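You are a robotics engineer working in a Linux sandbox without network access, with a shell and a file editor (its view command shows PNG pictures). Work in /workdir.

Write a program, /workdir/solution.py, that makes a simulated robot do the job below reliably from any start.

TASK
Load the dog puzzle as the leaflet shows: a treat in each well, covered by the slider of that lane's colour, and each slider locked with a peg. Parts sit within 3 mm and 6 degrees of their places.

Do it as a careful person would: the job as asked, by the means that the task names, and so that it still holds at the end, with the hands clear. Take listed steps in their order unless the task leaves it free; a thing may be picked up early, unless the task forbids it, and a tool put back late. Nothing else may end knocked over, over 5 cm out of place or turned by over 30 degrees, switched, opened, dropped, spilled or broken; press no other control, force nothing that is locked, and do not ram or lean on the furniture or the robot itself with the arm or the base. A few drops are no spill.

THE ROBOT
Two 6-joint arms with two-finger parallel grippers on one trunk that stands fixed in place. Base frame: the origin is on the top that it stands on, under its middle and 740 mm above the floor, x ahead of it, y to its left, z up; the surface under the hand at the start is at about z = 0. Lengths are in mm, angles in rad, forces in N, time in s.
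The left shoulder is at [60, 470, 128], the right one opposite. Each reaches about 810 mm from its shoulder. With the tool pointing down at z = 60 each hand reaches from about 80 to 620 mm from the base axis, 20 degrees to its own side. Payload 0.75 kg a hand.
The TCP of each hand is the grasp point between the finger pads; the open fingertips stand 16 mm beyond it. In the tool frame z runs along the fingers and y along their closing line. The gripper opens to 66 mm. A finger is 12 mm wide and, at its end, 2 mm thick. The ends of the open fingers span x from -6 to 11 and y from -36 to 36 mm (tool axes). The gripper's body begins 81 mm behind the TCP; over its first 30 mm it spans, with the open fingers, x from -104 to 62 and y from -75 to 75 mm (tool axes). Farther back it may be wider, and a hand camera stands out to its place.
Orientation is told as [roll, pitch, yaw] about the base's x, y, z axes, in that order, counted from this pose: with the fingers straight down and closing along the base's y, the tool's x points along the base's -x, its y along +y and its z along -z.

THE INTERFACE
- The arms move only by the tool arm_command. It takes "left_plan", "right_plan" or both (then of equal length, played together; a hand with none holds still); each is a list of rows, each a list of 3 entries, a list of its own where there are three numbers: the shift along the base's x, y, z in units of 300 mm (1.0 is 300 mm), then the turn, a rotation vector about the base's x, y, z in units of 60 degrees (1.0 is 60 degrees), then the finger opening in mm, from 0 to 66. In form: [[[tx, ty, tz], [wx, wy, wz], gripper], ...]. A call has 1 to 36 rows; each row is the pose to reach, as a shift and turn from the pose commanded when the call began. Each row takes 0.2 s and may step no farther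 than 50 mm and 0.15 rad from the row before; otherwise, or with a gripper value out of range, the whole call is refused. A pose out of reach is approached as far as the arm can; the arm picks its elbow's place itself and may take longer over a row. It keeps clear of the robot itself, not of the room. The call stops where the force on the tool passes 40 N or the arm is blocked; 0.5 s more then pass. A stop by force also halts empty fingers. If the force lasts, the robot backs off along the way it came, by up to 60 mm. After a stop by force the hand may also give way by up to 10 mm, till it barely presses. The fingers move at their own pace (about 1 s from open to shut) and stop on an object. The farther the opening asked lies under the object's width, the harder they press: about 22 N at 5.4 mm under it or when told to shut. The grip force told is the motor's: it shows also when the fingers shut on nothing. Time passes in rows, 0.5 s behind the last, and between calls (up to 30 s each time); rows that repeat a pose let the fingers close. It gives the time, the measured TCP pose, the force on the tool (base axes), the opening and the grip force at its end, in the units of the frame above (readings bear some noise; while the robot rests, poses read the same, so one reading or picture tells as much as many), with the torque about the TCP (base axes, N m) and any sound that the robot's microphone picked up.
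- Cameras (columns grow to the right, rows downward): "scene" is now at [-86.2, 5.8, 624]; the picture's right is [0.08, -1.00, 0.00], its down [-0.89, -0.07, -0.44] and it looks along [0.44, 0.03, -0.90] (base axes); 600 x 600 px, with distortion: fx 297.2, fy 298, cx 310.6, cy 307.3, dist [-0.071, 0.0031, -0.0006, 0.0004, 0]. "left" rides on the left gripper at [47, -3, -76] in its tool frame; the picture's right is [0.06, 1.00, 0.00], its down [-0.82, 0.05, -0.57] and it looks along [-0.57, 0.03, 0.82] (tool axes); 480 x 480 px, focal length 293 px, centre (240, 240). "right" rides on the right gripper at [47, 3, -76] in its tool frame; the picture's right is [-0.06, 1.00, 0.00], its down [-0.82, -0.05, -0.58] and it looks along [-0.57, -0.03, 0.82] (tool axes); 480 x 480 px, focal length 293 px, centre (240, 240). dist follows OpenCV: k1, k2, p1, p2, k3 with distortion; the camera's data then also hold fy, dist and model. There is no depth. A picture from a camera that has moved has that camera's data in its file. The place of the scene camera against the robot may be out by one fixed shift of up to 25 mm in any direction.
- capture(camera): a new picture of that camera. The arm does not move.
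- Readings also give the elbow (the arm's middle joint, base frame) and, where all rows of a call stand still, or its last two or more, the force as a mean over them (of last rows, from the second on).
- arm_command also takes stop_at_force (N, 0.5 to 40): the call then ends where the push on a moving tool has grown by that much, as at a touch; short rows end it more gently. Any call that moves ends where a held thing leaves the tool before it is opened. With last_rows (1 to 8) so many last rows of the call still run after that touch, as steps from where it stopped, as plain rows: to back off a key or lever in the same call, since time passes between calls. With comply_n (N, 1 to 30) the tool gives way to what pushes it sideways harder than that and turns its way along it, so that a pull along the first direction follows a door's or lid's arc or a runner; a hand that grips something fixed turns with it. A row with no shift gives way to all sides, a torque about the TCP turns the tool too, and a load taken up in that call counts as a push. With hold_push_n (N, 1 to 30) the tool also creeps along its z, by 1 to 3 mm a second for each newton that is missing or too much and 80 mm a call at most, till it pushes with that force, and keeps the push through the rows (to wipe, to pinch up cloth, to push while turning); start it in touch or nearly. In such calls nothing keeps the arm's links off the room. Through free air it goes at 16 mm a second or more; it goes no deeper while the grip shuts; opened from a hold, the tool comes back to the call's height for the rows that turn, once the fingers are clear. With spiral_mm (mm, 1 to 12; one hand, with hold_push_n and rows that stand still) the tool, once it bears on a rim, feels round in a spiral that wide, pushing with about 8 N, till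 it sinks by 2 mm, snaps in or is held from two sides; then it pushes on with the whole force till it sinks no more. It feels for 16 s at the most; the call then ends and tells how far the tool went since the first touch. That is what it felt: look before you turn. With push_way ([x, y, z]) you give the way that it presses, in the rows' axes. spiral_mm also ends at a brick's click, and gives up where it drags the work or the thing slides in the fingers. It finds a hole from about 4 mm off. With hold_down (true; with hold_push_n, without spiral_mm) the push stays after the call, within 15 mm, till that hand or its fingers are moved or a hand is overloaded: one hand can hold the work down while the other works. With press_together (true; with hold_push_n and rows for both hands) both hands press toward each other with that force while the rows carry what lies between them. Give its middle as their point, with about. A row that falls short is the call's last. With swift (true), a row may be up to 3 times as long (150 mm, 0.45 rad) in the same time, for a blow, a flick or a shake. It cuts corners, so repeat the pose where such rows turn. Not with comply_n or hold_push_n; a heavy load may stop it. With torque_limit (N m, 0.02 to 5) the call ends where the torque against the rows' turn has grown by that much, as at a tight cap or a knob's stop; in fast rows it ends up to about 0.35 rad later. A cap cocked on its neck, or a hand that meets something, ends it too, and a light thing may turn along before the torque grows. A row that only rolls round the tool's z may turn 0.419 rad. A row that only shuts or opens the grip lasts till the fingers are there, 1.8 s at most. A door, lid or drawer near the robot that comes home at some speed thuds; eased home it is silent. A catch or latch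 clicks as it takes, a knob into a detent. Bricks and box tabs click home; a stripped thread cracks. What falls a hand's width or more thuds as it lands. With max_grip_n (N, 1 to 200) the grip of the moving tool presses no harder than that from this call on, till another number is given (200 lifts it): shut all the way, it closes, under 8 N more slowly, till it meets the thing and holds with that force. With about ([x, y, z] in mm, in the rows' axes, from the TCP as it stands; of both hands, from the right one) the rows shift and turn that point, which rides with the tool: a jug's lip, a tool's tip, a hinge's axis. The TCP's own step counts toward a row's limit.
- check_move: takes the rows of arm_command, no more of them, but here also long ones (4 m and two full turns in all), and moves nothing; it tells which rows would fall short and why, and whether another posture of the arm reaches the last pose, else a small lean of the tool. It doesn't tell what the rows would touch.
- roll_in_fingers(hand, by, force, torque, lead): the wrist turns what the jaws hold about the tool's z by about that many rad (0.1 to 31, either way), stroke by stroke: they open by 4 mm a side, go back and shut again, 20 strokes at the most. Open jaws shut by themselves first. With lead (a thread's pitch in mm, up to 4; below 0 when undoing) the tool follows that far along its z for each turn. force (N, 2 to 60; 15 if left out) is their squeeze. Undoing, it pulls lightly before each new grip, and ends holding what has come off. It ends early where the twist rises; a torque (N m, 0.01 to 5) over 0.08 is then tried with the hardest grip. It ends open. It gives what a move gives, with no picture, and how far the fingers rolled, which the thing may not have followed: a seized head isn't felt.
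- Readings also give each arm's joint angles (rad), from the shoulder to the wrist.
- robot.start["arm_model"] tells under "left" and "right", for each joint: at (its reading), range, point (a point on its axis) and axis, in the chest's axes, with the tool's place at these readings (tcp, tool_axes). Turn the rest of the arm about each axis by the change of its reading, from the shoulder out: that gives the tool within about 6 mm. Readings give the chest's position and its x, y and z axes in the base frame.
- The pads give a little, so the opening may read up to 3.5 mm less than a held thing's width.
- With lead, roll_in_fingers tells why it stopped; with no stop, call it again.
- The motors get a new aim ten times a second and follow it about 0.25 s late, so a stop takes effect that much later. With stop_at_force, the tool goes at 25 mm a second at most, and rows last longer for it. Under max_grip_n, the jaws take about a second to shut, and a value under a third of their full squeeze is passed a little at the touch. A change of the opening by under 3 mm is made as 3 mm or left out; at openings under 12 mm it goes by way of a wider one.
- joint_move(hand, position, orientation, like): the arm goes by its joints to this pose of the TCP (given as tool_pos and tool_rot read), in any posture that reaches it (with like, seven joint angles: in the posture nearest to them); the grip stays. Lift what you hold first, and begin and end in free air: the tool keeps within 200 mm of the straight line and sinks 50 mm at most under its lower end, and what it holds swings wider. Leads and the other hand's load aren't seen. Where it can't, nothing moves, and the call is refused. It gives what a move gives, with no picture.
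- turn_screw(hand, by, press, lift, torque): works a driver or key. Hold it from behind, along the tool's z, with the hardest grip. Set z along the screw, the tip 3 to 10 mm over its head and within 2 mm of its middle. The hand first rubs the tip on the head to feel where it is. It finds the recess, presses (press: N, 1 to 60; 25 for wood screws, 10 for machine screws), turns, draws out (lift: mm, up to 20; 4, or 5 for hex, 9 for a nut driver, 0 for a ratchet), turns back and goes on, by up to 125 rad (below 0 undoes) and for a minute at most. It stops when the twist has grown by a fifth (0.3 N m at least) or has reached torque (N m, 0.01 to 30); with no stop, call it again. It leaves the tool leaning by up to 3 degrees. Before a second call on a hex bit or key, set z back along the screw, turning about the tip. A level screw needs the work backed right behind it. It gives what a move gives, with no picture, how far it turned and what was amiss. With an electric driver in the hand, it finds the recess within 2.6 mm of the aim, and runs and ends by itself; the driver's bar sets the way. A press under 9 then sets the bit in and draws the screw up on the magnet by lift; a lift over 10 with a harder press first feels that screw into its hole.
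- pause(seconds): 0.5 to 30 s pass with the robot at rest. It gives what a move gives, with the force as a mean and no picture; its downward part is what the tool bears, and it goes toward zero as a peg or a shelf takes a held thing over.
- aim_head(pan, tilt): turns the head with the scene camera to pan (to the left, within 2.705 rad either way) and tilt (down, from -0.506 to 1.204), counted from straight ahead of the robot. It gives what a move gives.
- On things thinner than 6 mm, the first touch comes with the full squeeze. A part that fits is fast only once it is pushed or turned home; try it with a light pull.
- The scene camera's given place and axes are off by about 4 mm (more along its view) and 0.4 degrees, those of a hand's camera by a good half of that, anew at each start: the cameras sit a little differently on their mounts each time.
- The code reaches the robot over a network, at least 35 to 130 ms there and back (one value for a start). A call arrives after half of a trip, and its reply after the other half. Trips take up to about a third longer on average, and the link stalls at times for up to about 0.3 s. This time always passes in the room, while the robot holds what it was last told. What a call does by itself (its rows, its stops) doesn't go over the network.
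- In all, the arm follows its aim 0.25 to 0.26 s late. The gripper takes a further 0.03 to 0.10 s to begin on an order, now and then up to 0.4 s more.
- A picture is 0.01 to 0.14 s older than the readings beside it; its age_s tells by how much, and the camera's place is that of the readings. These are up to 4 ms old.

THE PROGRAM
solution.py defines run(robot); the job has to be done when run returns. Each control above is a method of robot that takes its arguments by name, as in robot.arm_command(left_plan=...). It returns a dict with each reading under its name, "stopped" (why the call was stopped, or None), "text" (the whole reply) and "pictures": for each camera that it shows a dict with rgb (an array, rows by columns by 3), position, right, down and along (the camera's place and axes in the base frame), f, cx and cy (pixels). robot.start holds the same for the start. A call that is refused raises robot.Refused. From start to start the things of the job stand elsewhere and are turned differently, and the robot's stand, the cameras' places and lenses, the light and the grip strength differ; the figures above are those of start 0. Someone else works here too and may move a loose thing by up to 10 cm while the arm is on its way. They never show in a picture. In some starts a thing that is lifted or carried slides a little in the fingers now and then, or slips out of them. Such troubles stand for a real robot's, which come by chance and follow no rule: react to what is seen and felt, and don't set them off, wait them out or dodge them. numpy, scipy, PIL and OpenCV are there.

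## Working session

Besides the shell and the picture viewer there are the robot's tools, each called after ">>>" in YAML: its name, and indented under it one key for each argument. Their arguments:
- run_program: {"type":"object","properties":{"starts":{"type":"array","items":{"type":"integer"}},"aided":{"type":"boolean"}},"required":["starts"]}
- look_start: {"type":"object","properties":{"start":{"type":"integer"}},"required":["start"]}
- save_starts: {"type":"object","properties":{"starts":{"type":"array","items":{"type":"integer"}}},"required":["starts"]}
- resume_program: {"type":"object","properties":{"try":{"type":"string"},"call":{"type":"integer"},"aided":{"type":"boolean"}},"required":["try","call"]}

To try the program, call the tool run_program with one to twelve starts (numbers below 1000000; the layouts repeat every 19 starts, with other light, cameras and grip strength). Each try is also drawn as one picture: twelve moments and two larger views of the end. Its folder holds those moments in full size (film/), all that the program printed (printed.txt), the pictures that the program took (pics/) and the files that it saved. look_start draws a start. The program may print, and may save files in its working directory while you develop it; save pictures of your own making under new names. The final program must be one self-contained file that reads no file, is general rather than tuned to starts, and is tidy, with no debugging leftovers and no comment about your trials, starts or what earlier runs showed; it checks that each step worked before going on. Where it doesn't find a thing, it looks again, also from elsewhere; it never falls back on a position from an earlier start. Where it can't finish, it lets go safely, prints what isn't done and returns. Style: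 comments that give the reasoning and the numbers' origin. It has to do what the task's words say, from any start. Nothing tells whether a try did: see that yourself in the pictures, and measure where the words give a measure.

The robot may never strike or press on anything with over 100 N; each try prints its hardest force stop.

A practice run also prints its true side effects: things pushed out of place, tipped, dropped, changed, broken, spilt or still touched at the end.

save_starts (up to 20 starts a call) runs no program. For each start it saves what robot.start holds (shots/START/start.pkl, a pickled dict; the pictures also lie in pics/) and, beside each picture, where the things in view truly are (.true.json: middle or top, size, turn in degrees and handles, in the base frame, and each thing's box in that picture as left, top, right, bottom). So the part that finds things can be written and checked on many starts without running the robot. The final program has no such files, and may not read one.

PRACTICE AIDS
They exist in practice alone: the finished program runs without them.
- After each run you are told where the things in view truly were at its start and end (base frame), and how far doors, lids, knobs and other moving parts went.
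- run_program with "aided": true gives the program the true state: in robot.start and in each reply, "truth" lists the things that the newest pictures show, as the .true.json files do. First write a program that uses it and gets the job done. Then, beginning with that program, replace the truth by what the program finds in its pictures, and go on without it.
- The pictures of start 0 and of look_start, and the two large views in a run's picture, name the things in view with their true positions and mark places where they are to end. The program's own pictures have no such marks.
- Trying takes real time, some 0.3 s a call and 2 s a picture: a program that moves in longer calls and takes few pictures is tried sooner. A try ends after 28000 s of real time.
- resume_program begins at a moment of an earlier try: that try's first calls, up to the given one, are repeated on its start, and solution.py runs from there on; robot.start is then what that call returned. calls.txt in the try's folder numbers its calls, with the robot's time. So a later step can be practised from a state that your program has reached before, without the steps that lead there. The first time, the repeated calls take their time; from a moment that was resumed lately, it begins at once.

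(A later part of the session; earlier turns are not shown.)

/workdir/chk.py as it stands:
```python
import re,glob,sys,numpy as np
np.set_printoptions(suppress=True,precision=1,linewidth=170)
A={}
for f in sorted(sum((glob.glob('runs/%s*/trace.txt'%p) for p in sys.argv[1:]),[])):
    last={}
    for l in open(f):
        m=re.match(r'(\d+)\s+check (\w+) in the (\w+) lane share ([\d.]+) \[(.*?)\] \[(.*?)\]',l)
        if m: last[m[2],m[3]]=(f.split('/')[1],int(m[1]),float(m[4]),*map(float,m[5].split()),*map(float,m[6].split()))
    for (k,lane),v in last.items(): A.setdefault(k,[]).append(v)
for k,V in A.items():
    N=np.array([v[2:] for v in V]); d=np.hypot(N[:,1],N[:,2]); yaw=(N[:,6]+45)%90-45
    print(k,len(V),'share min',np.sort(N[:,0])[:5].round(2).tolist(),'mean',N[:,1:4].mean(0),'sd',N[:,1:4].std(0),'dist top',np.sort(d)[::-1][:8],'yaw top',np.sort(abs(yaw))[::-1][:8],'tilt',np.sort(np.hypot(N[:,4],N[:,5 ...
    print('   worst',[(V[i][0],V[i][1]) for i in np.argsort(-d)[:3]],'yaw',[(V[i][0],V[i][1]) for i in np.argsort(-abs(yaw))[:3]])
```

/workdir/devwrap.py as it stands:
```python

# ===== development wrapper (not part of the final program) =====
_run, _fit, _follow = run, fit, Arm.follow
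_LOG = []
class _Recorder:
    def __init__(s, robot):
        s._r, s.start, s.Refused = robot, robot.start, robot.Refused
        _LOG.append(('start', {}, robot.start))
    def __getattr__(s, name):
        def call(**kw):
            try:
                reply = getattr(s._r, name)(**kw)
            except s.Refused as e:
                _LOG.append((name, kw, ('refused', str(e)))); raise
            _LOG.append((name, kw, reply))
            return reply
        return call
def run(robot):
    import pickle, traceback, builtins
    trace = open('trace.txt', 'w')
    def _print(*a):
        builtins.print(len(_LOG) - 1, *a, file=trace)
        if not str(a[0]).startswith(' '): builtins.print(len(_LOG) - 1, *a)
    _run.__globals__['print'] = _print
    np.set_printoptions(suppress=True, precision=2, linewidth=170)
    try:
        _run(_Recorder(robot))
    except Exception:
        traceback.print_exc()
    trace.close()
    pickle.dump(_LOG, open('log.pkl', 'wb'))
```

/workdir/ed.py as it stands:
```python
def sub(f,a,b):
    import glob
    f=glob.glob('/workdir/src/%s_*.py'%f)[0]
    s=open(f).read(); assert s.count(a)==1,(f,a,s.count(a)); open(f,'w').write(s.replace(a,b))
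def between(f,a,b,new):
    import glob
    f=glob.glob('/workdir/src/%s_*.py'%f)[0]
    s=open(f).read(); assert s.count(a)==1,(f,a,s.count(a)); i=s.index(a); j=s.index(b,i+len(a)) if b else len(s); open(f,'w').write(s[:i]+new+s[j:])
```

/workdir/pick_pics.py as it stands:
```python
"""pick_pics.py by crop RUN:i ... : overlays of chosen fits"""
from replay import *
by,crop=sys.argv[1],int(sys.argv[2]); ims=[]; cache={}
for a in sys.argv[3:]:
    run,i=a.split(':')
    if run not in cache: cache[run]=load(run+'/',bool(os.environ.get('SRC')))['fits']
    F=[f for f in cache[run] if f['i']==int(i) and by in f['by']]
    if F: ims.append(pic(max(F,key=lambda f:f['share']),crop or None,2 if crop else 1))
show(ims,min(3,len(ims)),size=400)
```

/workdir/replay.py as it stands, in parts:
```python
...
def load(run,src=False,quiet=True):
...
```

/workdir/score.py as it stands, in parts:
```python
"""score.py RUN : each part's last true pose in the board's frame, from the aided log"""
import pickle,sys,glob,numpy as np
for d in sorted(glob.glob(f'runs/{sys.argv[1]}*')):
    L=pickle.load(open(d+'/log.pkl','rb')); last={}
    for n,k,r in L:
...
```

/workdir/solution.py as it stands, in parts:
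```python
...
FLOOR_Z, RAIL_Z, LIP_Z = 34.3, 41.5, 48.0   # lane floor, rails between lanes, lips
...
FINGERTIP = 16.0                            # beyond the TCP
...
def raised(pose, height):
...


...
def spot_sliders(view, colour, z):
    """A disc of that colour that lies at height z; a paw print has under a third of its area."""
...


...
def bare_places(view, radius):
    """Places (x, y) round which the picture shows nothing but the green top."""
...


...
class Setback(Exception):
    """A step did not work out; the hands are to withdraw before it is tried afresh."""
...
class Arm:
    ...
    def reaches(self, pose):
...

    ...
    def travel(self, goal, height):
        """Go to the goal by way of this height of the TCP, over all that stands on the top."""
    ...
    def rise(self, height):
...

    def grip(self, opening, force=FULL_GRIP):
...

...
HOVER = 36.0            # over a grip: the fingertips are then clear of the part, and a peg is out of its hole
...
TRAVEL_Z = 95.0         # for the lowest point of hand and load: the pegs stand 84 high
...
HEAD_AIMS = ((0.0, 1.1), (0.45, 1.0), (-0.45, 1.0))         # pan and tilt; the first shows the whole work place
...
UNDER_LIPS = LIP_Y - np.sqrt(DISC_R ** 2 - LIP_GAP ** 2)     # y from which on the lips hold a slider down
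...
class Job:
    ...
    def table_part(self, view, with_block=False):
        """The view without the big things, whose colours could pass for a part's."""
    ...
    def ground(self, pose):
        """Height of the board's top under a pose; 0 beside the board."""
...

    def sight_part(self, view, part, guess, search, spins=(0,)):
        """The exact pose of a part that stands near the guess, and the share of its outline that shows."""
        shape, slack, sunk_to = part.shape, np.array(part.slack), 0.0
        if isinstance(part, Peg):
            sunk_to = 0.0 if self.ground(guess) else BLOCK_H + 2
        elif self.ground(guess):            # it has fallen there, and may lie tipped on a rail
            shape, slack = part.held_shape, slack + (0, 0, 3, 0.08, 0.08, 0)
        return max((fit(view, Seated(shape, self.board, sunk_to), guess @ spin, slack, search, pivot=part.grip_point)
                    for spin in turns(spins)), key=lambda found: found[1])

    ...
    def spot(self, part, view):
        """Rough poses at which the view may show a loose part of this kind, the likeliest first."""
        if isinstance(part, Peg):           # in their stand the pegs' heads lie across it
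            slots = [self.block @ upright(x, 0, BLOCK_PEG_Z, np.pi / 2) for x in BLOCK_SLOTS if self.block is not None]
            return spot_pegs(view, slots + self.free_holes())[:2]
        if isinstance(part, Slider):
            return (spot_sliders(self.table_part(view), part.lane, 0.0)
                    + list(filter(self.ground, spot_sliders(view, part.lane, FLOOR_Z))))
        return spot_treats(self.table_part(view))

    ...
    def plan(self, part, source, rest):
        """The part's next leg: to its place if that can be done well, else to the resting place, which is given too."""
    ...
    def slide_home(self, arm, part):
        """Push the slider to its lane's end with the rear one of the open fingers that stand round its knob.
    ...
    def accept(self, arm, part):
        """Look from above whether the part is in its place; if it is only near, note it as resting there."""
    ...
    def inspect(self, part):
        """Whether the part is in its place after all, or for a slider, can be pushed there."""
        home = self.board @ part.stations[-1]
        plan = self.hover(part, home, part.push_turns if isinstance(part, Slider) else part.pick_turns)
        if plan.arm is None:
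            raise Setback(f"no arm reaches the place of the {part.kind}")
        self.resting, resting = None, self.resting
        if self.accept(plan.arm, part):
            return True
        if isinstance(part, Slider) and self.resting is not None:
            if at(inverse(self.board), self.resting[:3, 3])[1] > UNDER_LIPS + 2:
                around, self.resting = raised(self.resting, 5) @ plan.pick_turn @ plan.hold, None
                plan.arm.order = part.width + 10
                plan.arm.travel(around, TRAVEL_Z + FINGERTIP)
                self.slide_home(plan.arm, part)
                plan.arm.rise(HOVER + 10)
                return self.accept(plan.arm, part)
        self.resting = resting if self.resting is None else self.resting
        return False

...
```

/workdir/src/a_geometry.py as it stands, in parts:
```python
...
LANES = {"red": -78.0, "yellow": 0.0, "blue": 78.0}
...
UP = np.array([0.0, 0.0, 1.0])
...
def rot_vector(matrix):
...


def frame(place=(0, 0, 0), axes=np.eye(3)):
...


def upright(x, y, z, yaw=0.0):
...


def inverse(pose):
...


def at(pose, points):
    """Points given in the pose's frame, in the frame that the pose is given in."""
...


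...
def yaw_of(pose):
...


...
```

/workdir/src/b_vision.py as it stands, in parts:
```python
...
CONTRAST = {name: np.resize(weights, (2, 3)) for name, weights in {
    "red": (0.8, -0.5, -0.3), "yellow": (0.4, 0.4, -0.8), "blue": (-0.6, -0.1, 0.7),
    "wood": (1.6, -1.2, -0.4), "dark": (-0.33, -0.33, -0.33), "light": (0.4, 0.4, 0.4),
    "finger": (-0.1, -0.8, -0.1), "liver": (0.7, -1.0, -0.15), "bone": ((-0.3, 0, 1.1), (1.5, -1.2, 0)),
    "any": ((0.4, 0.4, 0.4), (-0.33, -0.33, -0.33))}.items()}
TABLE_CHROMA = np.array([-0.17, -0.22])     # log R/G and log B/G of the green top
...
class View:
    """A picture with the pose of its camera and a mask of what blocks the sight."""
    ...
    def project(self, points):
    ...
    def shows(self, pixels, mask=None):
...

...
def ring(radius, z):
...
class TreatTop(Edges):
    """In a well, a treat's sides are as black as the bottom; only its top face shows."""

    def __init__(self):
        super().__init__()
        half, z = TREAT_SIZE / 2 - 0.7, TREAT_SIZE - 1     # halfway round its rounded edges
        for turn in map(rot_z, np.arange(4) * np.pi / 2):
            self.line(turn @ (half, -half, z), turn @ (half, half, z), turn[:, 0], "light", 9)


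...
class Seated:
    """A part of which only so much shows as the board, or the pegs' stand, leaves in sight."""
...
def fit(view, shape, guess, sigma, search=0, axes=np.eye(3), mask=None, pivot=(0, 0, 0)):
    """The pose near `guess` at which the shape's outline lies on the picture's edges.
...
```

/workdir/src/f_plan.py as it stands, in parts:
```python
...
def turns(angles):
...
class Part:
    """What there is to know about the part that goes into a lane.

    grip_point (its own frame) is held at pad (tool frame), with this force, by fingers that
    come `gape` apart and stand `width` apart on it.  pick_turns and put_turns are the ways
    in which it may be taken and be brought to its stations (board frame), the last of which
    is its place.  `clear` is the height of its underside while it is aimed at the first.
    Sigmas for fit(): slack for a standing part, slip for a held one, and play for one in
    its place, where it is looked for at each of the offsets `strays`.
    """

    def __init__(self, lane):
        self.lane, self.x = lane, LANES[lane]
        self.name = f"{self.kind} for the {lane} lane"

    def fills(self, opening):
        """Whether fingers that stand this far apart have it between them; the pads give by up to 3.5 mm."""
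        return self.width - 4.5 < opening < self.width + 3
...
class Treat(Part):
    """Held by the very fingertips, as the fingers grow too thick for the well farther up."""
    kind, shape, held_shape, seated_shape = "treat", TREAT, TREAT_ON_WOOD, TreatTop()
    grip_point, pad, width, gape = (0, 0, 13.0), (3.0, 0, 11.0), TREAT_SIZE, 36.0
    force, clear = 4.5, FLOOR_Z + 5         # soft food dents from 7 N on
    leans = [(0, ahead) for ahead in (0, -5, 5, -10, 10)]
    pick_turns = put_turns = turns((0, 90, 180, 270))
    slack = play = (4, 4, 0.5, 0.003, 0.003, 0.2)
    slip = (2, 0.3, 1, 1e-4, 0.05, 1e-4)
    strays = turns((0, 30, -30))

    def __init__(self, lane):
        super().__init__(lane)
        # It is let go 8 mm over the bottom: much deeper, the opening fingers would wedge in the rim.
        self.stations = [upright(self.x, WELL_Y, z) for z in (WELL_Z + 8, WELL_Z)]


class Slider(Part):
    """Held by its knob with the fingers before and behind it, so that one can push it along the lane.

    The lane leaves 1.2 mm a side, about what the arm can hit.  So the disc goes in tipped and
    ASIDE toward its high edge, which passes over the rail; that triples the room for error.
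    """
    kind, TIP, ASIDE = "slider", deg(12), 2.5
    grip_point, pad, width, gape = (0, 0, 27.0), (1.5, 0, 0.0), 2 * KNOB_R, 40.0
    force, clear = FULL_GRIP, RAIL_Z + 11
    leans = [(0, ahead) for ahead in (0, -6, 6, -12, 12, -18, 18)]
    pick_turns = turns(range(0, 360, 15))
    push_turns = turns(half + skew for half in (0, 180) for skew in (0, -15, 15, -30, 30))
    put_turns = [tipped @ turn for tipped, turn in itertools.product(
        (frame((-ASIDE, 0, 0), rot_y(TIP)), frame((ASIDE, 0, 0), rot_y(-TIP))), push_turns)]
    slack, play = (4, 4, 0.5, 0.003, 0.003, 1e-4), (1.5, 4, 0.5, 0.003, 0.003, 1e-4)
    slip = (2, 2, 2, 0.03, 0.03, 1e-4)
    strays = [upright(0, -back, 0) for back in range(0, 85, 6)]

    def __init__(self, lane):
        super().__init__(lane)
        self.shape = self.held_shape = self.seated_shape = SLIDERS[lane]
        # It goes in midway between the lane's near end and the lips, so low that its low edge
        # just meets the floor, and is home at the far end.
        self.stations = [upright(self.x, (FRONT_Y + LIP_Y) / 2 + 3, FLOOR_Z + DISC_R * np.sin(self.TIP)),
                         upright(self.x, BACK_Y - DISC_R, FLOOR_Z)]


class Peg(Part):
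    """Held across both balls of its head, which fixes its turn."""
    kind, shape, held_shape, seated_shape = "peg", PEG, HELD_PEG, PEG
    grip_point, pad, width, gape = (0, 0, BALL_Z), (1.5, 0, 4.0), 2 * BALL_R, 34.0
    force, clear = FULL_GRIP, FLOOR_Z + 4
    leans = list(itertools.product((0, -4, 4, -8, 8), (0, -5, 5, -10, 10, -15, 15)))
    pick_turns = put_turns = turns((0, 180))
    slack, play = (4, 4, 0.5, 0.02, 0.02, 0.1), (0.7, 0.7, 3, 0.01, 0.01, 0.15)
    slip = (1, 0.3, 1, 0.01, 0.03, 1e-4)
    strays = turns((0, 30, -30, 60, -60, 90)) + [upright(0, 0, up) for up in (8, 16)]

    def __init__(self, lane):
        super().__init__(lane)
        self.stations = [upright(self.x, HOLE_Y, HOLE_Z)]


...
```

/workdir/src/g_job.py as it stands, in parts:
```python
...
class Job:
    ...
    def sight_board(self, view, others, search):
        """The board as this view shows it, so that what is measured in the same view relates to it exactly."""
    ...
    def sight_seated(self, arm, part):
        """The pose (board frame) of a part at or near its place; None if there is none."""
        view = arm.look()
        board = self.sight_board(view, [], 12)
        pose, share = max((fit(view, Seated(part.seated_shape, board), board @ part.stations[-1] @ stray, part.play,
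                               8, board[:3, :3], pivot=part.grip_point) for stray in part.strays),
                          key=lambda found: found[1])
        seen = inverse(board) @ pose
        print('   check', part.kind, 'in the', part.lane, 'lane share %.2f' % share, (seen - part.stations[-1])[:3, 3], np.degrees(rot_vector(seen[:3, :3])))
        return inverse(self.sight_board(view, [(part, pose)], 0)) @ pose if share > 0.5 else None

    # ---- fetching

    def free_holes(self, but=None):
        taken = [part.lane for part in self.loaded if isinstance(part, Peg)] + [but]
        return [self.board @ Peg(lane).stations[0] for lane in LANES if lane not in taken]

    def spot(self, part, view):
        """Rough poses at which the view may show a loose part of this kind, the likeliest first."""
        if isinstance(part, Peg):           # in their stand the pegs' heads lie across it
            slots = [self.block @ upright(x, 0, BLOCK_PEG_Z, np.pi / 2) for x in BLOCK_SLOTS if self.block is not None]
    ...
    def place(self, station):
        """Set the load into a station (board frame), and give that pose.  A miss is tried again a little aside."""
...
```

View /workdir/v/m.png

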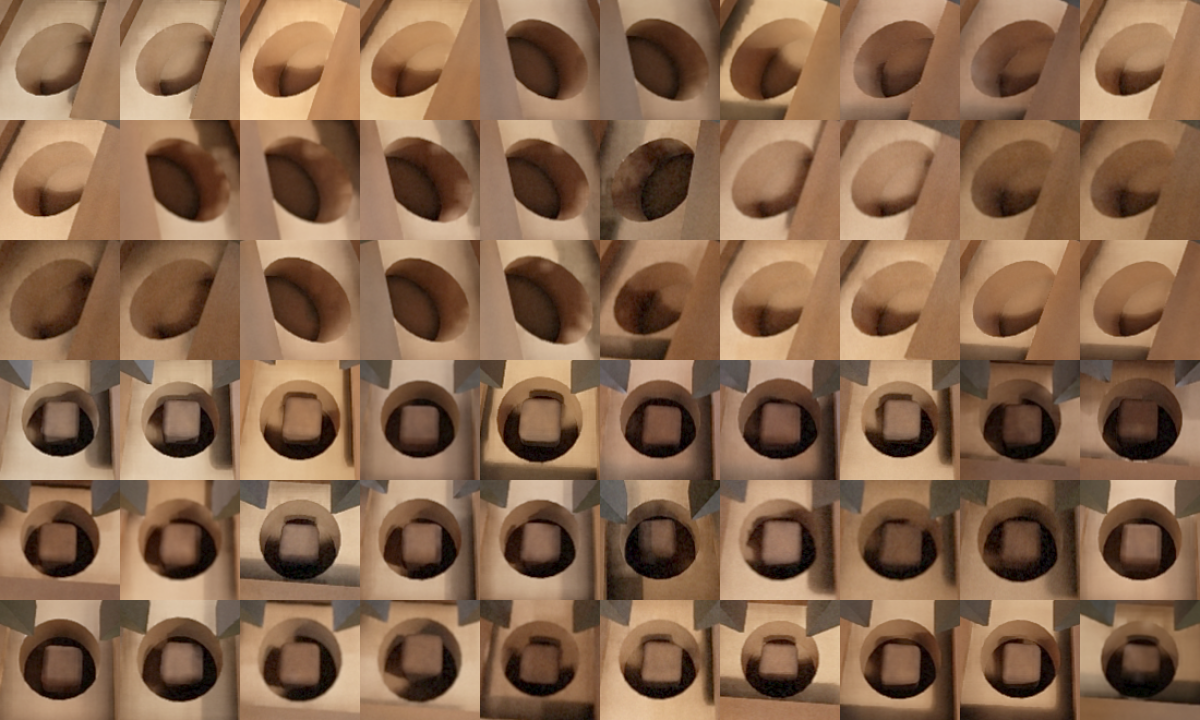

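```bash
cd /workdir && cat > w4.py <<'E'
from vdev import *
import vdev,sys
S=[w for f in sorted(glob.glob('cache/wells_*.pkl')) for w in pickle.load(open(f,'rb'))]
C=[]
for w in S:
    pic=list(w['pic'].values())[0]
    v=View(pic,w['pose']); v.blocked=w['blocked']; B=w['board']
    for lane in LANES:
        t=Treat(lane)
        pts=v.project(at(B@t.stations[-1],ring(14,16)))
        if v.shows(pts).all() and (lane==w['now'] or lane not in w['filled']): C.append((v,B,lane,lane==w['now']))
for wt in (0.4,0.2,0.14,0.1):
  for tol in (0.5,1.0):
    vdev.CONTRAST['light']=np.full((2,3),wt); vdev.SHAPE_ERROR=tol
    top=TreatTop(); out={True:[],False:[]}; yaws=[]
    for v,B,lane,full in C:
        t=Treat(lane)
        R=[fit(v,Seated(top,B),B@t.stations[-1]@s,t.play,8,B[:3,:3],pivot=t.grip_point) for s in t.strays]
        out[full].append(R[0][1] if full else max(s for _,s in R))
        if full: yaws.append(np.degrees(yaw_of(inverse(B)@R[0][0])))
    print(wt,tol,'filled low',np.sort(out[True])[:6].round(2),'empty high',np.sort(out[False])[::-1][:6].round(2),'yaw sd %.2f max %.1f'%(np.std(yaws),np.abs(yaws).max()))
E
OMP_NUM_THREADS=1 timeout 550 python3 w4.py
```

```text
0.4 0.5 filled low [0.5  0.53 0.58 0.61 0.61 0.64] empty high [0.56 0.53 0.53 0.51 0.5  0.49] yaw sd 1.65 max 5.6
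0.4 1.0 filled low [0.61 0.72 0.81 0.81 0.81 0.83] empty high [0.69 0.66 0.63 0.61 0.61 0.61] yaw sd 1.65 max 5.6
0.2 0.5 filled low [0.5  0.56 0.58 0.61 0.61 0.67] empty high [0.47 0.44 0.42 0.42 0.39 0.37] yaw sd 1.79 max 5.8
0.2 1.0 filled low [0.61 0.72 0.75 0.78 0.81 0.81] empty high [0.53 0.5  0.47 0.47 0.47 0.47] yaw sd 1.79 max 5.8
0.14 0.5 filled low [0.47 0.56 0.58 0.61 0.61 0.61] empty high [0.42 0.36 0.36 0.36 0.33 0.33] yaw sd 1.83 max 6.3
0.14 1.0 filled low [0.56 0.72 0.75 0.75 0.81 0.81] empty high [0.47 0.44 0.44 0.42 0.42 0.37] yaw sd 1.83 max 6.3
0.1 0.5 filled low [0.44 0.61 0.61 0.64 0.64 0.64] empty high [0.31 0.31 0.31 0.31 0.31 0.28] yaw sd 1.80 max 6.3
0.1 1.0 filled low [0.53 0.69 0.72 0.72 0.72 0.72] empty high [0.33 0.33 0.33 0.31 0.31 0.28] yaw sd 1.80 max 6.3
```

```bash
cd /workdir && for p in 009 010 011 012; do python3 score.py $p; done 2>&1 | cut -c1-120; grep -v -E "close|calibration" runs/017_start10010/trace.txt | sed -n 1,200p | cut -c1-140 | awk 'NR>28' | head -90
```

```text
009_start1 treat 1.4/2 1.3/1 2.2/0 | slider 1.4/0 1.6/0 1.4/0 | peg 1.2/6 0.0/9 0.3/7
009_start17 treat 2.8/0 0.5/0 0.3/0 | slider 1.3/0 0.6/0 1.2/0 | peg 0.8/4 0.0/6 0.6/2
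010_start0 treat 1.3/1 0.0/0 0.4/0 | slider 1.6/0 1.4/0 2.7/0 | peg 1.1/0 0.0/1 0.3/0
010_start2 treat 0.5/0 1.2/1 1.6/1 | slider 99.0/99 99.0/99 99.0/99 | peg 99.0/99 99.0/99 99.0/99
010_start3 treat 0.2/2 0.8/1 0.5/0 | slider 1.1/0 1.5/0 1.7/0 | peg 99.0/99 99.0/99 99.0/99
010_start4 treat 0.8/0 2.0/0 1.7/1 | slider 2.4/0 2.6/0 0.6/0 | peg 99.0/99 99.0/99 99.0/99
010_start5 treat 1.8/0 1.2/0 0.8/1 | slider 0.7/0 1.7/0 1.7/0 | peg 0.5/0 0.0/0 0.5/0
010_start6 treat 1.2/1 1.1/2 1.0/0 | slider 1.6/0 1.5/0 1.5/0 | peg 99.0/99 99.0/99 1.4/1
010_start7 treat 0.4/1 0.8/0 0.4/0 | slider 1.4/0 1.4/0 1.2/0 | peg 0.3/1 1.0/0 0.9/0
010_start8 treat 1.1/0 0.8/1 0.7/0 | slider 1.6/0 4.6/0 1.2/0 | peg 99.0/99 99.0/99 0.9/1
011_start10 treat 99.0/99 99.0/99 99.0/99 | slider 99.0/99 99.0/99 99.0/99 | peg 99.0/99 99.0/99 99.0/99
011_start11 treat 1.3/0 1.1/0 2.8/1 | slider 1.9/0 1.3/0 2.2/0 | peg 0.4/0 0.0/0 0.7/0
011_start12 treat 0.7/0 0.8/1 0.1/0 | slider 1.5/0 1.9/0 1.4/0 | peg 1.1/1 0.0/1 0.4/0
011_start13 treat 2.6/0 0.4/0 1.6/0 | slider 1.6/0 2.4/0 2.1/0 | peg 1.0/0 0.0/0 0.5/0
011_start14 treat 5.1/2 4.9/3 1.0/0 | slider 1.7/0 1.5/0 2.2/0 | peg 0.8/0 1.0/0 0.7/0
011_start15 treat 99.0/99 1.8/0 1.2/0 | slider 99.0/99 99.0/99 99.0/99 | peg 99.0/99 99.0/99 99.0/99
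011_start16 treat 1.6/0 0.8/1 0.4/0 | slider 1.2/0 0.9/0 1.1/0 | peg 1.6/1 1.0/1 1.2/1
011_start18 treat 0.6/0 0.4/0 0.8/0 | slider 1.7/0 1.9/0 18.7/0 | peg 99.0/99 99.0/99 99.0/99
011_start9 treat 99.0/99 0.6/0 0.9/0 | slider 99.0/99 99.0/99 99.0/99 | peg 99.0/99 99.0/99 99.0/99
012_start10 treat 1.8/0 1.4/0 1.9/0 | slider 2.0/0 1.8/0 0.8/0 | peg 0.5/0 0.0/0 0.5/0
012_start15 treat 1.6/0 1.4/2 2.6/2 | slider 1.2/0 0.4/0 1.0/0 | peg 0.2/0 1.0/0 1.4/1
012_start18 treat 0.9/2 1.1/2 1.3/0 | slider 1.7/0 1.9/0 1.9/0 | peg 1.1/0 1.0/0 0.4/0
012_start2 treat 1.4/1 1.2/1 0.7/0 | slider 2.1/0 2.3/0 1.9/0 | peg 0.5/0 1.0/0 1.1/0
012_start22 treat 0.9/0 1.7/0 0.5/1 | slider 2.4/0 1.4/0 1.3/0 | peg 0.4/0 0.0/0 0.9/1
012_start23 treat 2.7/1 2.6/0 1.8/0 | slider 1.6/0 1.3/0 1.0/0 | peg 1.4/0 1.4/0 1.3/0
012_start25 treat 1.6/1 0.3/0 2.6/1 | slider 1.0/0 2.3/0 2.6/0 | peg 1.3/1 1.0/0 1.3/0
012_start27 treat 0.6/1 0.7/1 1.2/5 | slider 2.0/0 1.6/0 0.7/0 | peg 0.5/0 0.0/0 0.9/0
012_start36 treat 0.3/0 0.6/5 1.1/1 | slider 2.0/0 1.3/0 1.9/0 | peg 0.6/0 0.0/0 0.7/1
012_start9 treat 0.4/1 1.1/0 0.4/1 | slider 1.3/0 1.2/0 2.3/0 | peg 0.8/0 0.0/1 0.8/1
190    lower treat short -0.2 tip [-0.16 -1.    5.79]
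191    lower treat short -0.5 tip [ 0.31 -1.41 -0.52]
200    check treat in the blue lane share 0.78 [-0.02  0.44 -0.08] [-0.   -0.01 -7.12]
200 The treat for the blue lane lies 0.4 mm and 7 degrees off its place; the fingers cannot reach it down there.
206  slider for the red lane right cost 0.3 [ 403.65 -342.55   -0.43] rest None
210 slider for the red lane: the slider is no longer there
216  slider for the red lane right cost 0.3 [ 477.49 -399.55   -0.41] rest None
229    held slider 1.00 0.30 [ 0.33 -0.07  0.  ] [-0.06 -0.4  -0.  ]
234    held slider 0.90 0.30 [ 0.07  0.05 -0.09] [-0.09 -0.08 -0.  ]
238    held slider 0.89 0.30 [ 0.08 -0.03  0.1 ] [-0.08 -0.2  -0.  ]
241    lower slider short -4.0 tip [-0.97 -1.12  1.44]
242    lower slider short 0.1 tip [ 0.61 -0.    0.15]
247    check slider in the red lane share 0.92 [ -0.79 -65.5    0.41] [-0.   -0.02  0.  ]
250    check slider in the red lane share 0.87 [ -1.07 -33.98   0.7 ] [-0.02  0.01  0.  ]
253    check slider in the red lane share 0.65 [-1.45  0.2   0.58] [-0.02  0.01  0.  ]
257    check slider in the red lane share 0.51 [-1.43 -0.33 -0.34] [ 0.01  0.01 -0.  ]
264  slider for the yellow lane right cost 0.3 [ 465.72 -153.72   -0.37] rest None
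279    held slider 0.99 0.30 [ 0.25  0.02 -0.11] [ 0.09 -0.35 -0.  ]
284    held slider 0.89 0.30 [-0.02  0.03  0.07] [-0.22  0.01  0.  ]
288    held slider 0.92 0.30 [ 0.06 -0.09 -0.36] [-0.01  0.07  0.  ]
290    lower slider short 2.5 tip [-0.53 -1.    7.89]
291    lower slider short 0.6 tip [ 0.7  -0.81  0.68]
296    check slider in the yellow lane share 0.80 [  0.91 -64.31   0.5 ] [-0.03 -0.02  0.  ]
299    check slider in the yellow lane share 0.85 [  1.16 -36.46   0.64] [-0.02 -0.03  0.  ]
302    check slider in the yellow lane share 0.88 [1.53 0.26 0.94] [-0.04 -0.03  0.  ]
306    check slider in the yellow lane share 0.65 [ 2.2  -0.21 -0.52] [0.03 0.   0.  ]
313  slider for the blue lane right cost 0.2 [ 313.12 -236.6    -0.77] rest None
335    held slider 0.91 0.30 [ 0.49  0.07 -0.23] [ 0.1  -0.27 -0.  ]
340    held slider 0.98 0.30 [ 0.1   0.04 -0.08] [-0.01 -0.3   0.  ]
346    held slider 0.96 0.30 [-0.02 -0.08 -0.32] [-0.14  0.3  -0.  ]
355    lower slider short -4.6 tip [0.45 1.01 1.03]
356    lower slider short 0.9 tip [1.01 0.37 1.12]
361    check slider in the blue lane share 0.82 [  1.22 -65.68   0.47] [-0.03 -0.01  0.  ]
364    check slider in the blue lane share 0.79 [  1.22 -38.42  -0.03] [-0.01  0.02 -0.  ]
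367    check slider in the blue lane share 0.88 [ 1.1  -0.39  0.82] [-0.03 -0.02  0.  ]
371    check slider in the blue lane share 0.62 [ 0.58 -0.11  0.26] [-0.01  0.   -0.  ]
379  peg for the red lane left cost 0.5 [319.33 309.35   5.2 ] rest None
392    held peg 1.00 0.30 [ 0.09  0.01 -0.07] [-0.07  0.01  0.  ]
398    held peg 0.95 0.30 [ 0.   -0.02 -0.08] [-0.04 -0.11  0.  ]
401    held peg 1.00 0.30 [ 0.08  0.   -0.07] [-0.04  0.03  0.  ]
403    lower peg short -3.4 tip [-0.57  0.27 15.22]
404    lower peg short 0.8 tip [ 0.38 -0.03 13.22]
405    lower peg short -1.4 tip [ 0.03 -0.08  4.79]
406    lower peg short -0.5 tip [ 0.06  0.45 -0.53]
410    check peg in the red lane share 0.86 [-0.15 -0.09 -0.  ] [ 0.27 -0.05 -0.1 ]
417  peg for the yellow lane left cost 0.1 [394.54 415.65   5.16] rest None
436    held peg 0.16 0.30 [-0.16 -0.15 -0.01] [ 0.46 -0.39 -0.  ]
436    held peg 0.94 1.00 [ 0.14 -0.34 -0.27] [ 1.29 -0.69  0.  ]
441    held peg 0.97 0.30 [ 0.01 -0.01 -0.04] [ 0.05 -0.1   0.  ]
444    held peg 1.00 0.30 [ 0.03  0.   -0.03] [-0.01  0.01  0.  ]
446    lower peg short -0.0 tip [-0.57  0.81 18.57]
447    lower peg short 0.2 tip [-0.47  0.65 12.57]
448    lower peg short 0.2 tip [-0.49  0.61  6.35]
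449    lower peg short 0.3 tip [0.22 0.54 0.29]
453    check peg in the yellow lane share 0.97 [-0.25 -0.41 -0.01] [-0.01  0.02  0.41]
459  peg for the blue lane left cost 0.1 [356.83 362.28   5.14] rest None
471    held peg 0.88 0.30 [-0.03 -0.05 -0.04] [ 0.18 -0.25  0.  ]
476    held peg 1.00 0.30 [ 0.03  0.02 -0.05] [-0.06 -0.11  0.  ]
483    held peg 1.00 0.30 [ 0.07  0.02 -0.02] [-0.07  0.02  0.  ]
490    lower peg short 0.9 tip [ 0.96 -0.12 19.51]
491    lower peg short -0.3 tip [ 0.52 -0.33 12.09]
492    lower peg short 1.4 tip [0.22 0.08 7.59]
493    lower peg short 1.2 tip [ 0.32 -0.14  1.18]
497    check peg in the blue lane share 0.92 [-0.1   0.29 -1.02] [-0.    0.06 -0.15]
505    check peg in the red lane share 0.90 [-0.25 -0.28 -0.1 ] [0.1  0.   0.53]
512    check peg in the yellow lane share 0.92 [-0.09 -0.23  0.57] [0.1  0.03 0.5 ]
514 The puzzle is loaded.
```

```bash
cd /workdir && grep -h "check slider" runs/017_*/trace.txt | awk '{print $9}' | tr '\n' ' '; python3 pick_pics.py sight_seated 130 017_start10010:253 017_start10010:257 017_start10010:306 017_start10010:371 017_start10010:247 017_start10010:367 2>&1 | tail -3
```

```text
0.92 0.87 0.65 0.51 0.80 0.85 0.88 0.65 0.82 0.79 0.88 0.62 0.85 0.81 1.00 0.98 0.76 0.77 0.78 0.98 0.81 0.81 0.80 0.70 0.87 0.85 1.00 0.92 0.85 0.77 1.00 0.88 0.85 0.83 0.72 0.79 
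```

View /workdir/v/m.png

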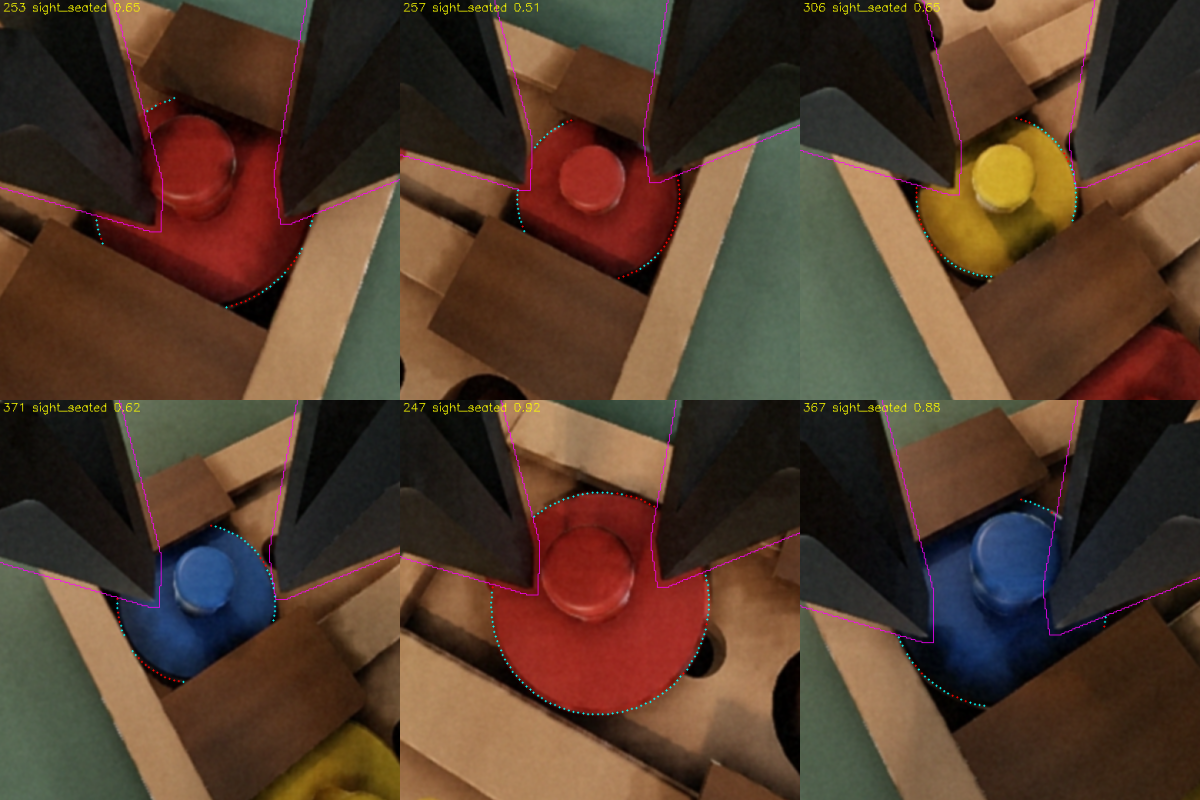

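```bash
cd /workdir && cat > w5.py <<'E'
from vdev import *
S=[w for f in sorted(glob.glob('cache/wells_*.pkl')) for w in pickle.load(open(f,'rb'))]
out={'slider':[],'peg':[]}
for w in S[int(__import__('sys').argv[1])::2]:
    pic=list(w['pic'].values())[0]
    v=View(pic,w['pose']); v.blocked=w['blocked']; B=w['board']
    for t in (Slider(w['now']),Peg(w['now'])):
        R=[fit(v,Seated(t.seated_shape,B),B@t.stations[-1]@s,t.play,8,B[:3,:3],pivot=t.grip_point)[1] for s in t.strays]
        out[t.kind].append((round(max(R),2),int(np.argmax(R))))
for k in out: print(k,sorted(out[k])[::-1][:14])
E
seq 0 1 | OMP_NUM_THREADS=1 timeout 550 xargs -P2 -I{} python3 w5.py {} | sed 's/np.float64//g'; python3 chk.py 012 013 017
```

```text
slider [((0.48), 9), ((0.45), 8), ((0.42), 8), ((0.4), 10), ((0.4), 8), ((0.39), 11), ((0.39), 9), ((0.39), 8), ((0.38), 8), ((0.38), 8), ((0.37), 8), ((0.37), 8), ((0.35), 8), ((0.25), 14)]
peg [((0.42), 7), ((0.41), 7), ((0.4), 5), ((0.4), 5), ((0.39), 5), ((0.39), 4), ((0.38), 6), ((0.37), 7), ((0.37), 7), ((0.37), 7), ((0.37), 6), ((0.37), 2), ((0.37), 1), ((0.37), 0)]
slider [((0.45), 9), ((0.44), 10), ((0.43), 9), ((0.43), 9), ((0.43), 8), ((0.42), 8), ((0.41), 11), ((0.4), 8), ((0.39), 9), ((0.38), 10), ((0.36), 8), ((0.35), 10), ((0.35), 7), ((0.3), 9)]
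peg [((0.51), 6), ((0.43), 7), ((0.41), 6), ((0.39), 7), ((0.37), 1), ((0.36), 7), ((0.36), 7), ((0.36), 7), ((0.36), 7), ((0.36), 6), ((0.35), 7), ((0.35), 5), ((0.34), 5), ((0.33), 7)]
treat 75 share min [0.53, 0.58, 0.61, 0.61, 0.61] mean [0.2 0.  0.1] sd [1.  0.8 0.2] dist top [3.3 2.8 2.3 2.2 2.  2.  1.9 1.9] yaw top [7.4 7.1 5.6 3.7 3.1 2.9 2.9 2.8] tilt [0. 0. 0. 0.]
   worst [('013_start5005', 62), ('012_start15', 61), ('013_start7007', 132)] yaw [('017_start8008', 185), ('017_start10010', 200), ('012_start27', 61)]
slider 73 share min [0.49, 0.51, 0.53, 0.56, 0.57] mean [-0.3 -0.1 -0.2] sd [1.1 0.3 0.3] dist top [2.9 2.2 2.  1.8 1.7 1.7 1.7 1.6] yaw top [0. 0. 0. 0. 0. 0. 0. 0.] tilt [0.1 0.1 0.  0. ]
   worst [('012_start2', 270), ('017_start10010', 306), ('013_start6006', 267)] yaw [('012_start10', 163), ('012_start10', 196), ('012_start10', 235)]
peg 61 share min [0.68, 0.8, 0.84, 0.9, 0.9] mean [ 0.  -0.2 -0.1] sd [0.3 0.4 0.3] dist top [1.3 1.  0.9 0.9 0.9 0.9 0.9 0.8] yaw top [1.2 0.8 0.8 0.8 0.7 0.6 0.6 0.6] tilt [1.2 0.9 0.8 0.7]
   worst [('012_start22', 298), ('013_start6006', 297), ('013_start12012', 375)] yaw [('013_start11011', 340), ('012_start36', 336), ('012_start27', 335)]
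```

```bash
cd /workdir && cat > x1.py <<'E'
from ed import *
sub('b','''    "any": ((0.4, 0.4, 0.4), (-0.33, -0.33, -0.33))}.items()}''','''    "any": ((0.4, 0.4, 0.4), (-0.33, -0.33, -0.33)), "stark": (0.1, 0.1, 0.1)}.items()}''')
sub('b','''    """In a well, a treat's sides are as black as the bottom; only its top face shows."""''',
'''    """In a well only a treat's top face shows, far lighter than the black all round it."""''')
sub('b','turn[:, 0], "light", 9)','turn[:, 0], "stark", 9)')
sub('f','''    its place, where it is looked for at each of the offsets `strays`.
''','''    its place.  It is looked for there at each offset in `strays`, which comes with the least
    share of the outline that counts: a little more than the bare board can fake.
''')
sub('f','''    strays = turns((0, 30, -30))
''','''    strays = list(zip(turns((0, 30, -30)), (0.38, 0.6, 0.6)))
''')
sub('f','''    strays = [upright(0, -back, 0) for back in range(0, 85, 6)]
''','''    # Near its place, shadow hides much of it; farther back, the paw print looks a little like it.
    strays = [(upright(0, -back, 0), 0.35 if back < 25 else 0.58) for back in range(0, 85, 6)]
''')
sub('f','''    strays = turns((0, 30, -30, 60, -60, 90)) + [upright(0, 0, up) for up in (8, 16)]
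''','''    strays = [(stray, 0.58) for stray in turns((0, 30, -30, 60, -60, 90)) + [frame(8 * UP), frame(16 * UP)]]
''')
between('g','''        pose, share = max((fit(view, Seated(part.seated_shape, board), board @''','''
    # ---- fetching''','''        best, margin = None, 0.0
        for stray, least in part.strays:
            pose, share = fit(view, Seated(part.seated_shape, board), board @ part.stations[-1] @ stray, part.play,
                              8, board[:3, :3], pivot=part.grip_point)
            if share - least > margin:
                best, margin = pose, share - least
        if best is None:
            print('   check', part.kind, 'in the', part.lane, 'lane: none')
            return None
        print('   check', part.kind, 'in the', part.lane, 'lane share %.2f' % margin, (inverse(board) @ best - part.stations[-1])[:3, 3], np.degrees(rot_vector((inverse(board) @ best)[:3, :3])))
        return inverse(self.sight_board(view, [(part, best)], 0)) @ best
''')
E
python3 x1.py && cat > w5.py <<'E'
from vdev import *
S=[w for f in sorted(glob.glob('cache/wells_*.pkl')) for w in pickle.load(open(f,'rb'))]
out=[]
for w in S[int(__import__('sys').argv[1])::2]:
    pic=list(w['pic'].values())[0]
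    v=View(pic,w['pose']); v.blocked=w['blocked']; B=w['board']
    t=Slider(w['now'])
    out.append([fit(v,Seated(t.seated_shape,B),B@t.stations[-1]@s,t.play,8,B[:3,:3],pivot=t.grip_point)[1] for s,_ in t.strays])
print(np.max(out,0))
E
seq 0 1 | OMP_NUM_THREADS=1 timeout 550 xargs -P2 -I{} python3 w5.py {}
```

```text
[0.26 0.27 0.28 0.29 0.27 0.35 0.35 0.35 0.44 0.45 0.45 0.45 0.22 0.17 0.26]
[0.18 0.27 0.27 0.31 0.29 0.21 0.33 0.33 0.46 0.48 0.48 0.46 0.17 0.19 0.25]
```

```bash
cd /workdir && cat > x1.py <<'E'
from ed import *
sub('f','0.35 if back < 25','0.38 if back < 25')
sub('g','''    def sight_part(self, view, part, guess''','''    def under_lips(self, pose):
        """Whether a slider at this pose would take the board along if it were lifted."""
        return self.ground(pose) and at(inverse(self.board), pose[:3, 3])[1] > UNDER_LIPS + 2

    def sight_part(self, view, part, guess''')
sub('g','''            return (spot_sliders(self.table_part(view), part.lane, 0.0)
                    + list(filter(self.ground, spot_sliders(view, part.lane, FLOOR_Z))))
''','''            return spot_sliders(self.table_part(view), part.lane, 0.0) + [
                pose for pose in spot_sliders(view, part.lane, FLOOR_Z)
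                if self.ground(pose) and not self.under_lips(pose)]
''')
between('g','''        if isinstance(part, Slider) and self.resting is not None:
''','''        self.resting = resting if''','''        if isinstance(part, Slider) and self.resting is not None and self.under_lips(self.resting):
            around, self.resting = raised(self.resting, 5) @ plan.pick_turn @ plan.hold, None
            plan.arm.order = part.width + 10
            plan.arm.travel(around, TRAVEL_Z + FINGERTIP)
            self.slide_home(plan.arm, part)
            plan.arm.rise(HOVER + 10)
            return self.accept(plan.arm, part)
''')
E
python3 x1.py && cat build.sh && cat > faults.py <<'E'

# ===== fault injection (development only) =====
_aim, _slide, _spot, _place, _sight_seated = Job.aim, Job.slide_home, Job.spot, Job.place, Job.sight_seated
_todo = {}
def _faults(job):
    if not _todo:
        k = int(abs(job.robot.start['left_tool_pos'][0]) * 10) % len(FAULTS)
        for kind, L in FAULTS[k].items(): _todo[kind] = list(L)
        print('FAULTS', k, FAULTS[k])
    return _todo
def _next(job, kind, *names):
    L = _faults(job).get(kind, [])
    n = sum(p.kind == kind for p in job.loaded)
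    if n < len(L) and L[n] in names:
        name, L[n] = L[n], None
        print('FAULT', kind, name)
        return name
def _drop(job, pose, z):
    load = job.load; arm = load.arm
    arm.travel(raised(pose, z - pose[2, 3]) @ inverse(load.held), TRAVEL_Z + load.held[2, 3])
    arm.grip(load.part.width + 14); arm.rise(50); arm.grip(0, load.part.force)
    raise Setback('(injected) the thing left the tool')
def aim(job, station):
    load = job.load
    f = _next(job, load.part.kind, 'table', 'board', 'home', 'back', 'high')
    seat = job.board @ station
    if f == 'back':
        _aim(job, station); raise Setback('(injected) put it back')
    if f in ('table', 'high'):
        c = [p for p in job._bare if np.hypot(*p) > 200 and load.arm.reaches(raised(frame((*p, 0), load.source[:3, :3]), 120) @ inverse(load.held))]
        p = min(c, key=lambda p: np.linalg.norm(p - (load.source[:2, 3] + seat[:2, 3]) / 2))
        _drop(job, frame((*p, 0), load.source[:3, :3]), 35 if f == 'table' else 90)
    if f == 'board':
        _drop(job, job.board @ frame((8, -45 - station[1, 3], 0)) @ station, 65)
    if f == 'home':
        _drop(job, seat, 55)
    return _aim(job, station)
def sight_seated(job, arm, part):
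    pose = _sight_seated(job, arm, part)
    if part.kind == 'slider' and pose is not None:
        short = (part.stations[-1] - pose)[1, 3]
        if short > 55 and _next(job, 'slider', 'stop_early'): raise Setback('(injected) stop early')
        if 5 < short < 45 and _next(job, 'slider', 'stop_mid'): raise Setback('(injected) stop midway')
    return pose
def spot(job, part, view):
    if view.rgb.shape[0] == 600 and job.head_aim == HEAD_AIMS[0]:
        job._bare = bare_places(view, 60)
    L = _faults(job).get(part.kind, []); n = sum(p.kind == part.kind for p in job.loaded)
    if n < len(L) and L[n] == 'head' and job.head_aim == HEAD_AIMS[0]: return []
    if n < len(L) and L[n] == 'hands' and view.rgb.shape[0] == 600: return []
    return _spot(job, part, view)
Job.aim, Job.sight_seated, Job.spot = aim, sight_seated, spot
E
cat > mkfault.sh <<'E'
#!/bin/bash
# mkfault.sh 'python list of fault dicts'
cd /workdir && ./build.sh && { echo "FAULTS = $1"; cat faults.py; } >> solution.py && python3 -c "import solution"
E
chmod +x mkfault.sh && ./mkfault.sh "[dict(treat=['table','board','back'],slider=['back','stop_mid','table'],peg=['back','head',None]), dict(treat=['home','hands','high'],slider=['home','stop_early','hands'],peg=['hands','back',None])]" && tail -5 solution.py; python3 - <<'E'
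import pickle,glob
for d in sorted(glob.glob('/workdir/shots/*/start.pkl'),key=lambda s:int(s.split('/')[3])):
    s=pickle.load(open(d,'rb')); print(d.split('/')[3],int(abs(s['left_tool_pos'][0])*10)%2,end='; ')
E
```

```text
#!/bin/sh
cd /workdir
cat src/*.py > solution.py
[ "$1" = final ] || cat devwrap.py >> solution.py
python3 -c "import ast;ast.parse(open('solution.py').read())" && wc -l solution.py
1516 solution.py
    L = _faults(job).get(part.kind, []); n = sum(p.kind == part.kind for p in job.loaded)
    if n < len(L) and L[n] == 'head' and job.head_aim == HEAD_AIMS[0]: return []
    if n < len(L) and L[n] == 'hands' and view.rgb.shape[0] == 600: return []
    return _spot(job, part, view)
Job.aim, Job.sight_seated, Job.spot = aim, sight_seated, spot
0 1; 1 0; 2 0; 3 1; 4 1; 5 0; 6 1; 7 1; 8 0; 9 0; 10 0; 11 1; 12 1; 13 0; 14 1; 15 1; 16 1; 17 1; 18 1; 
```

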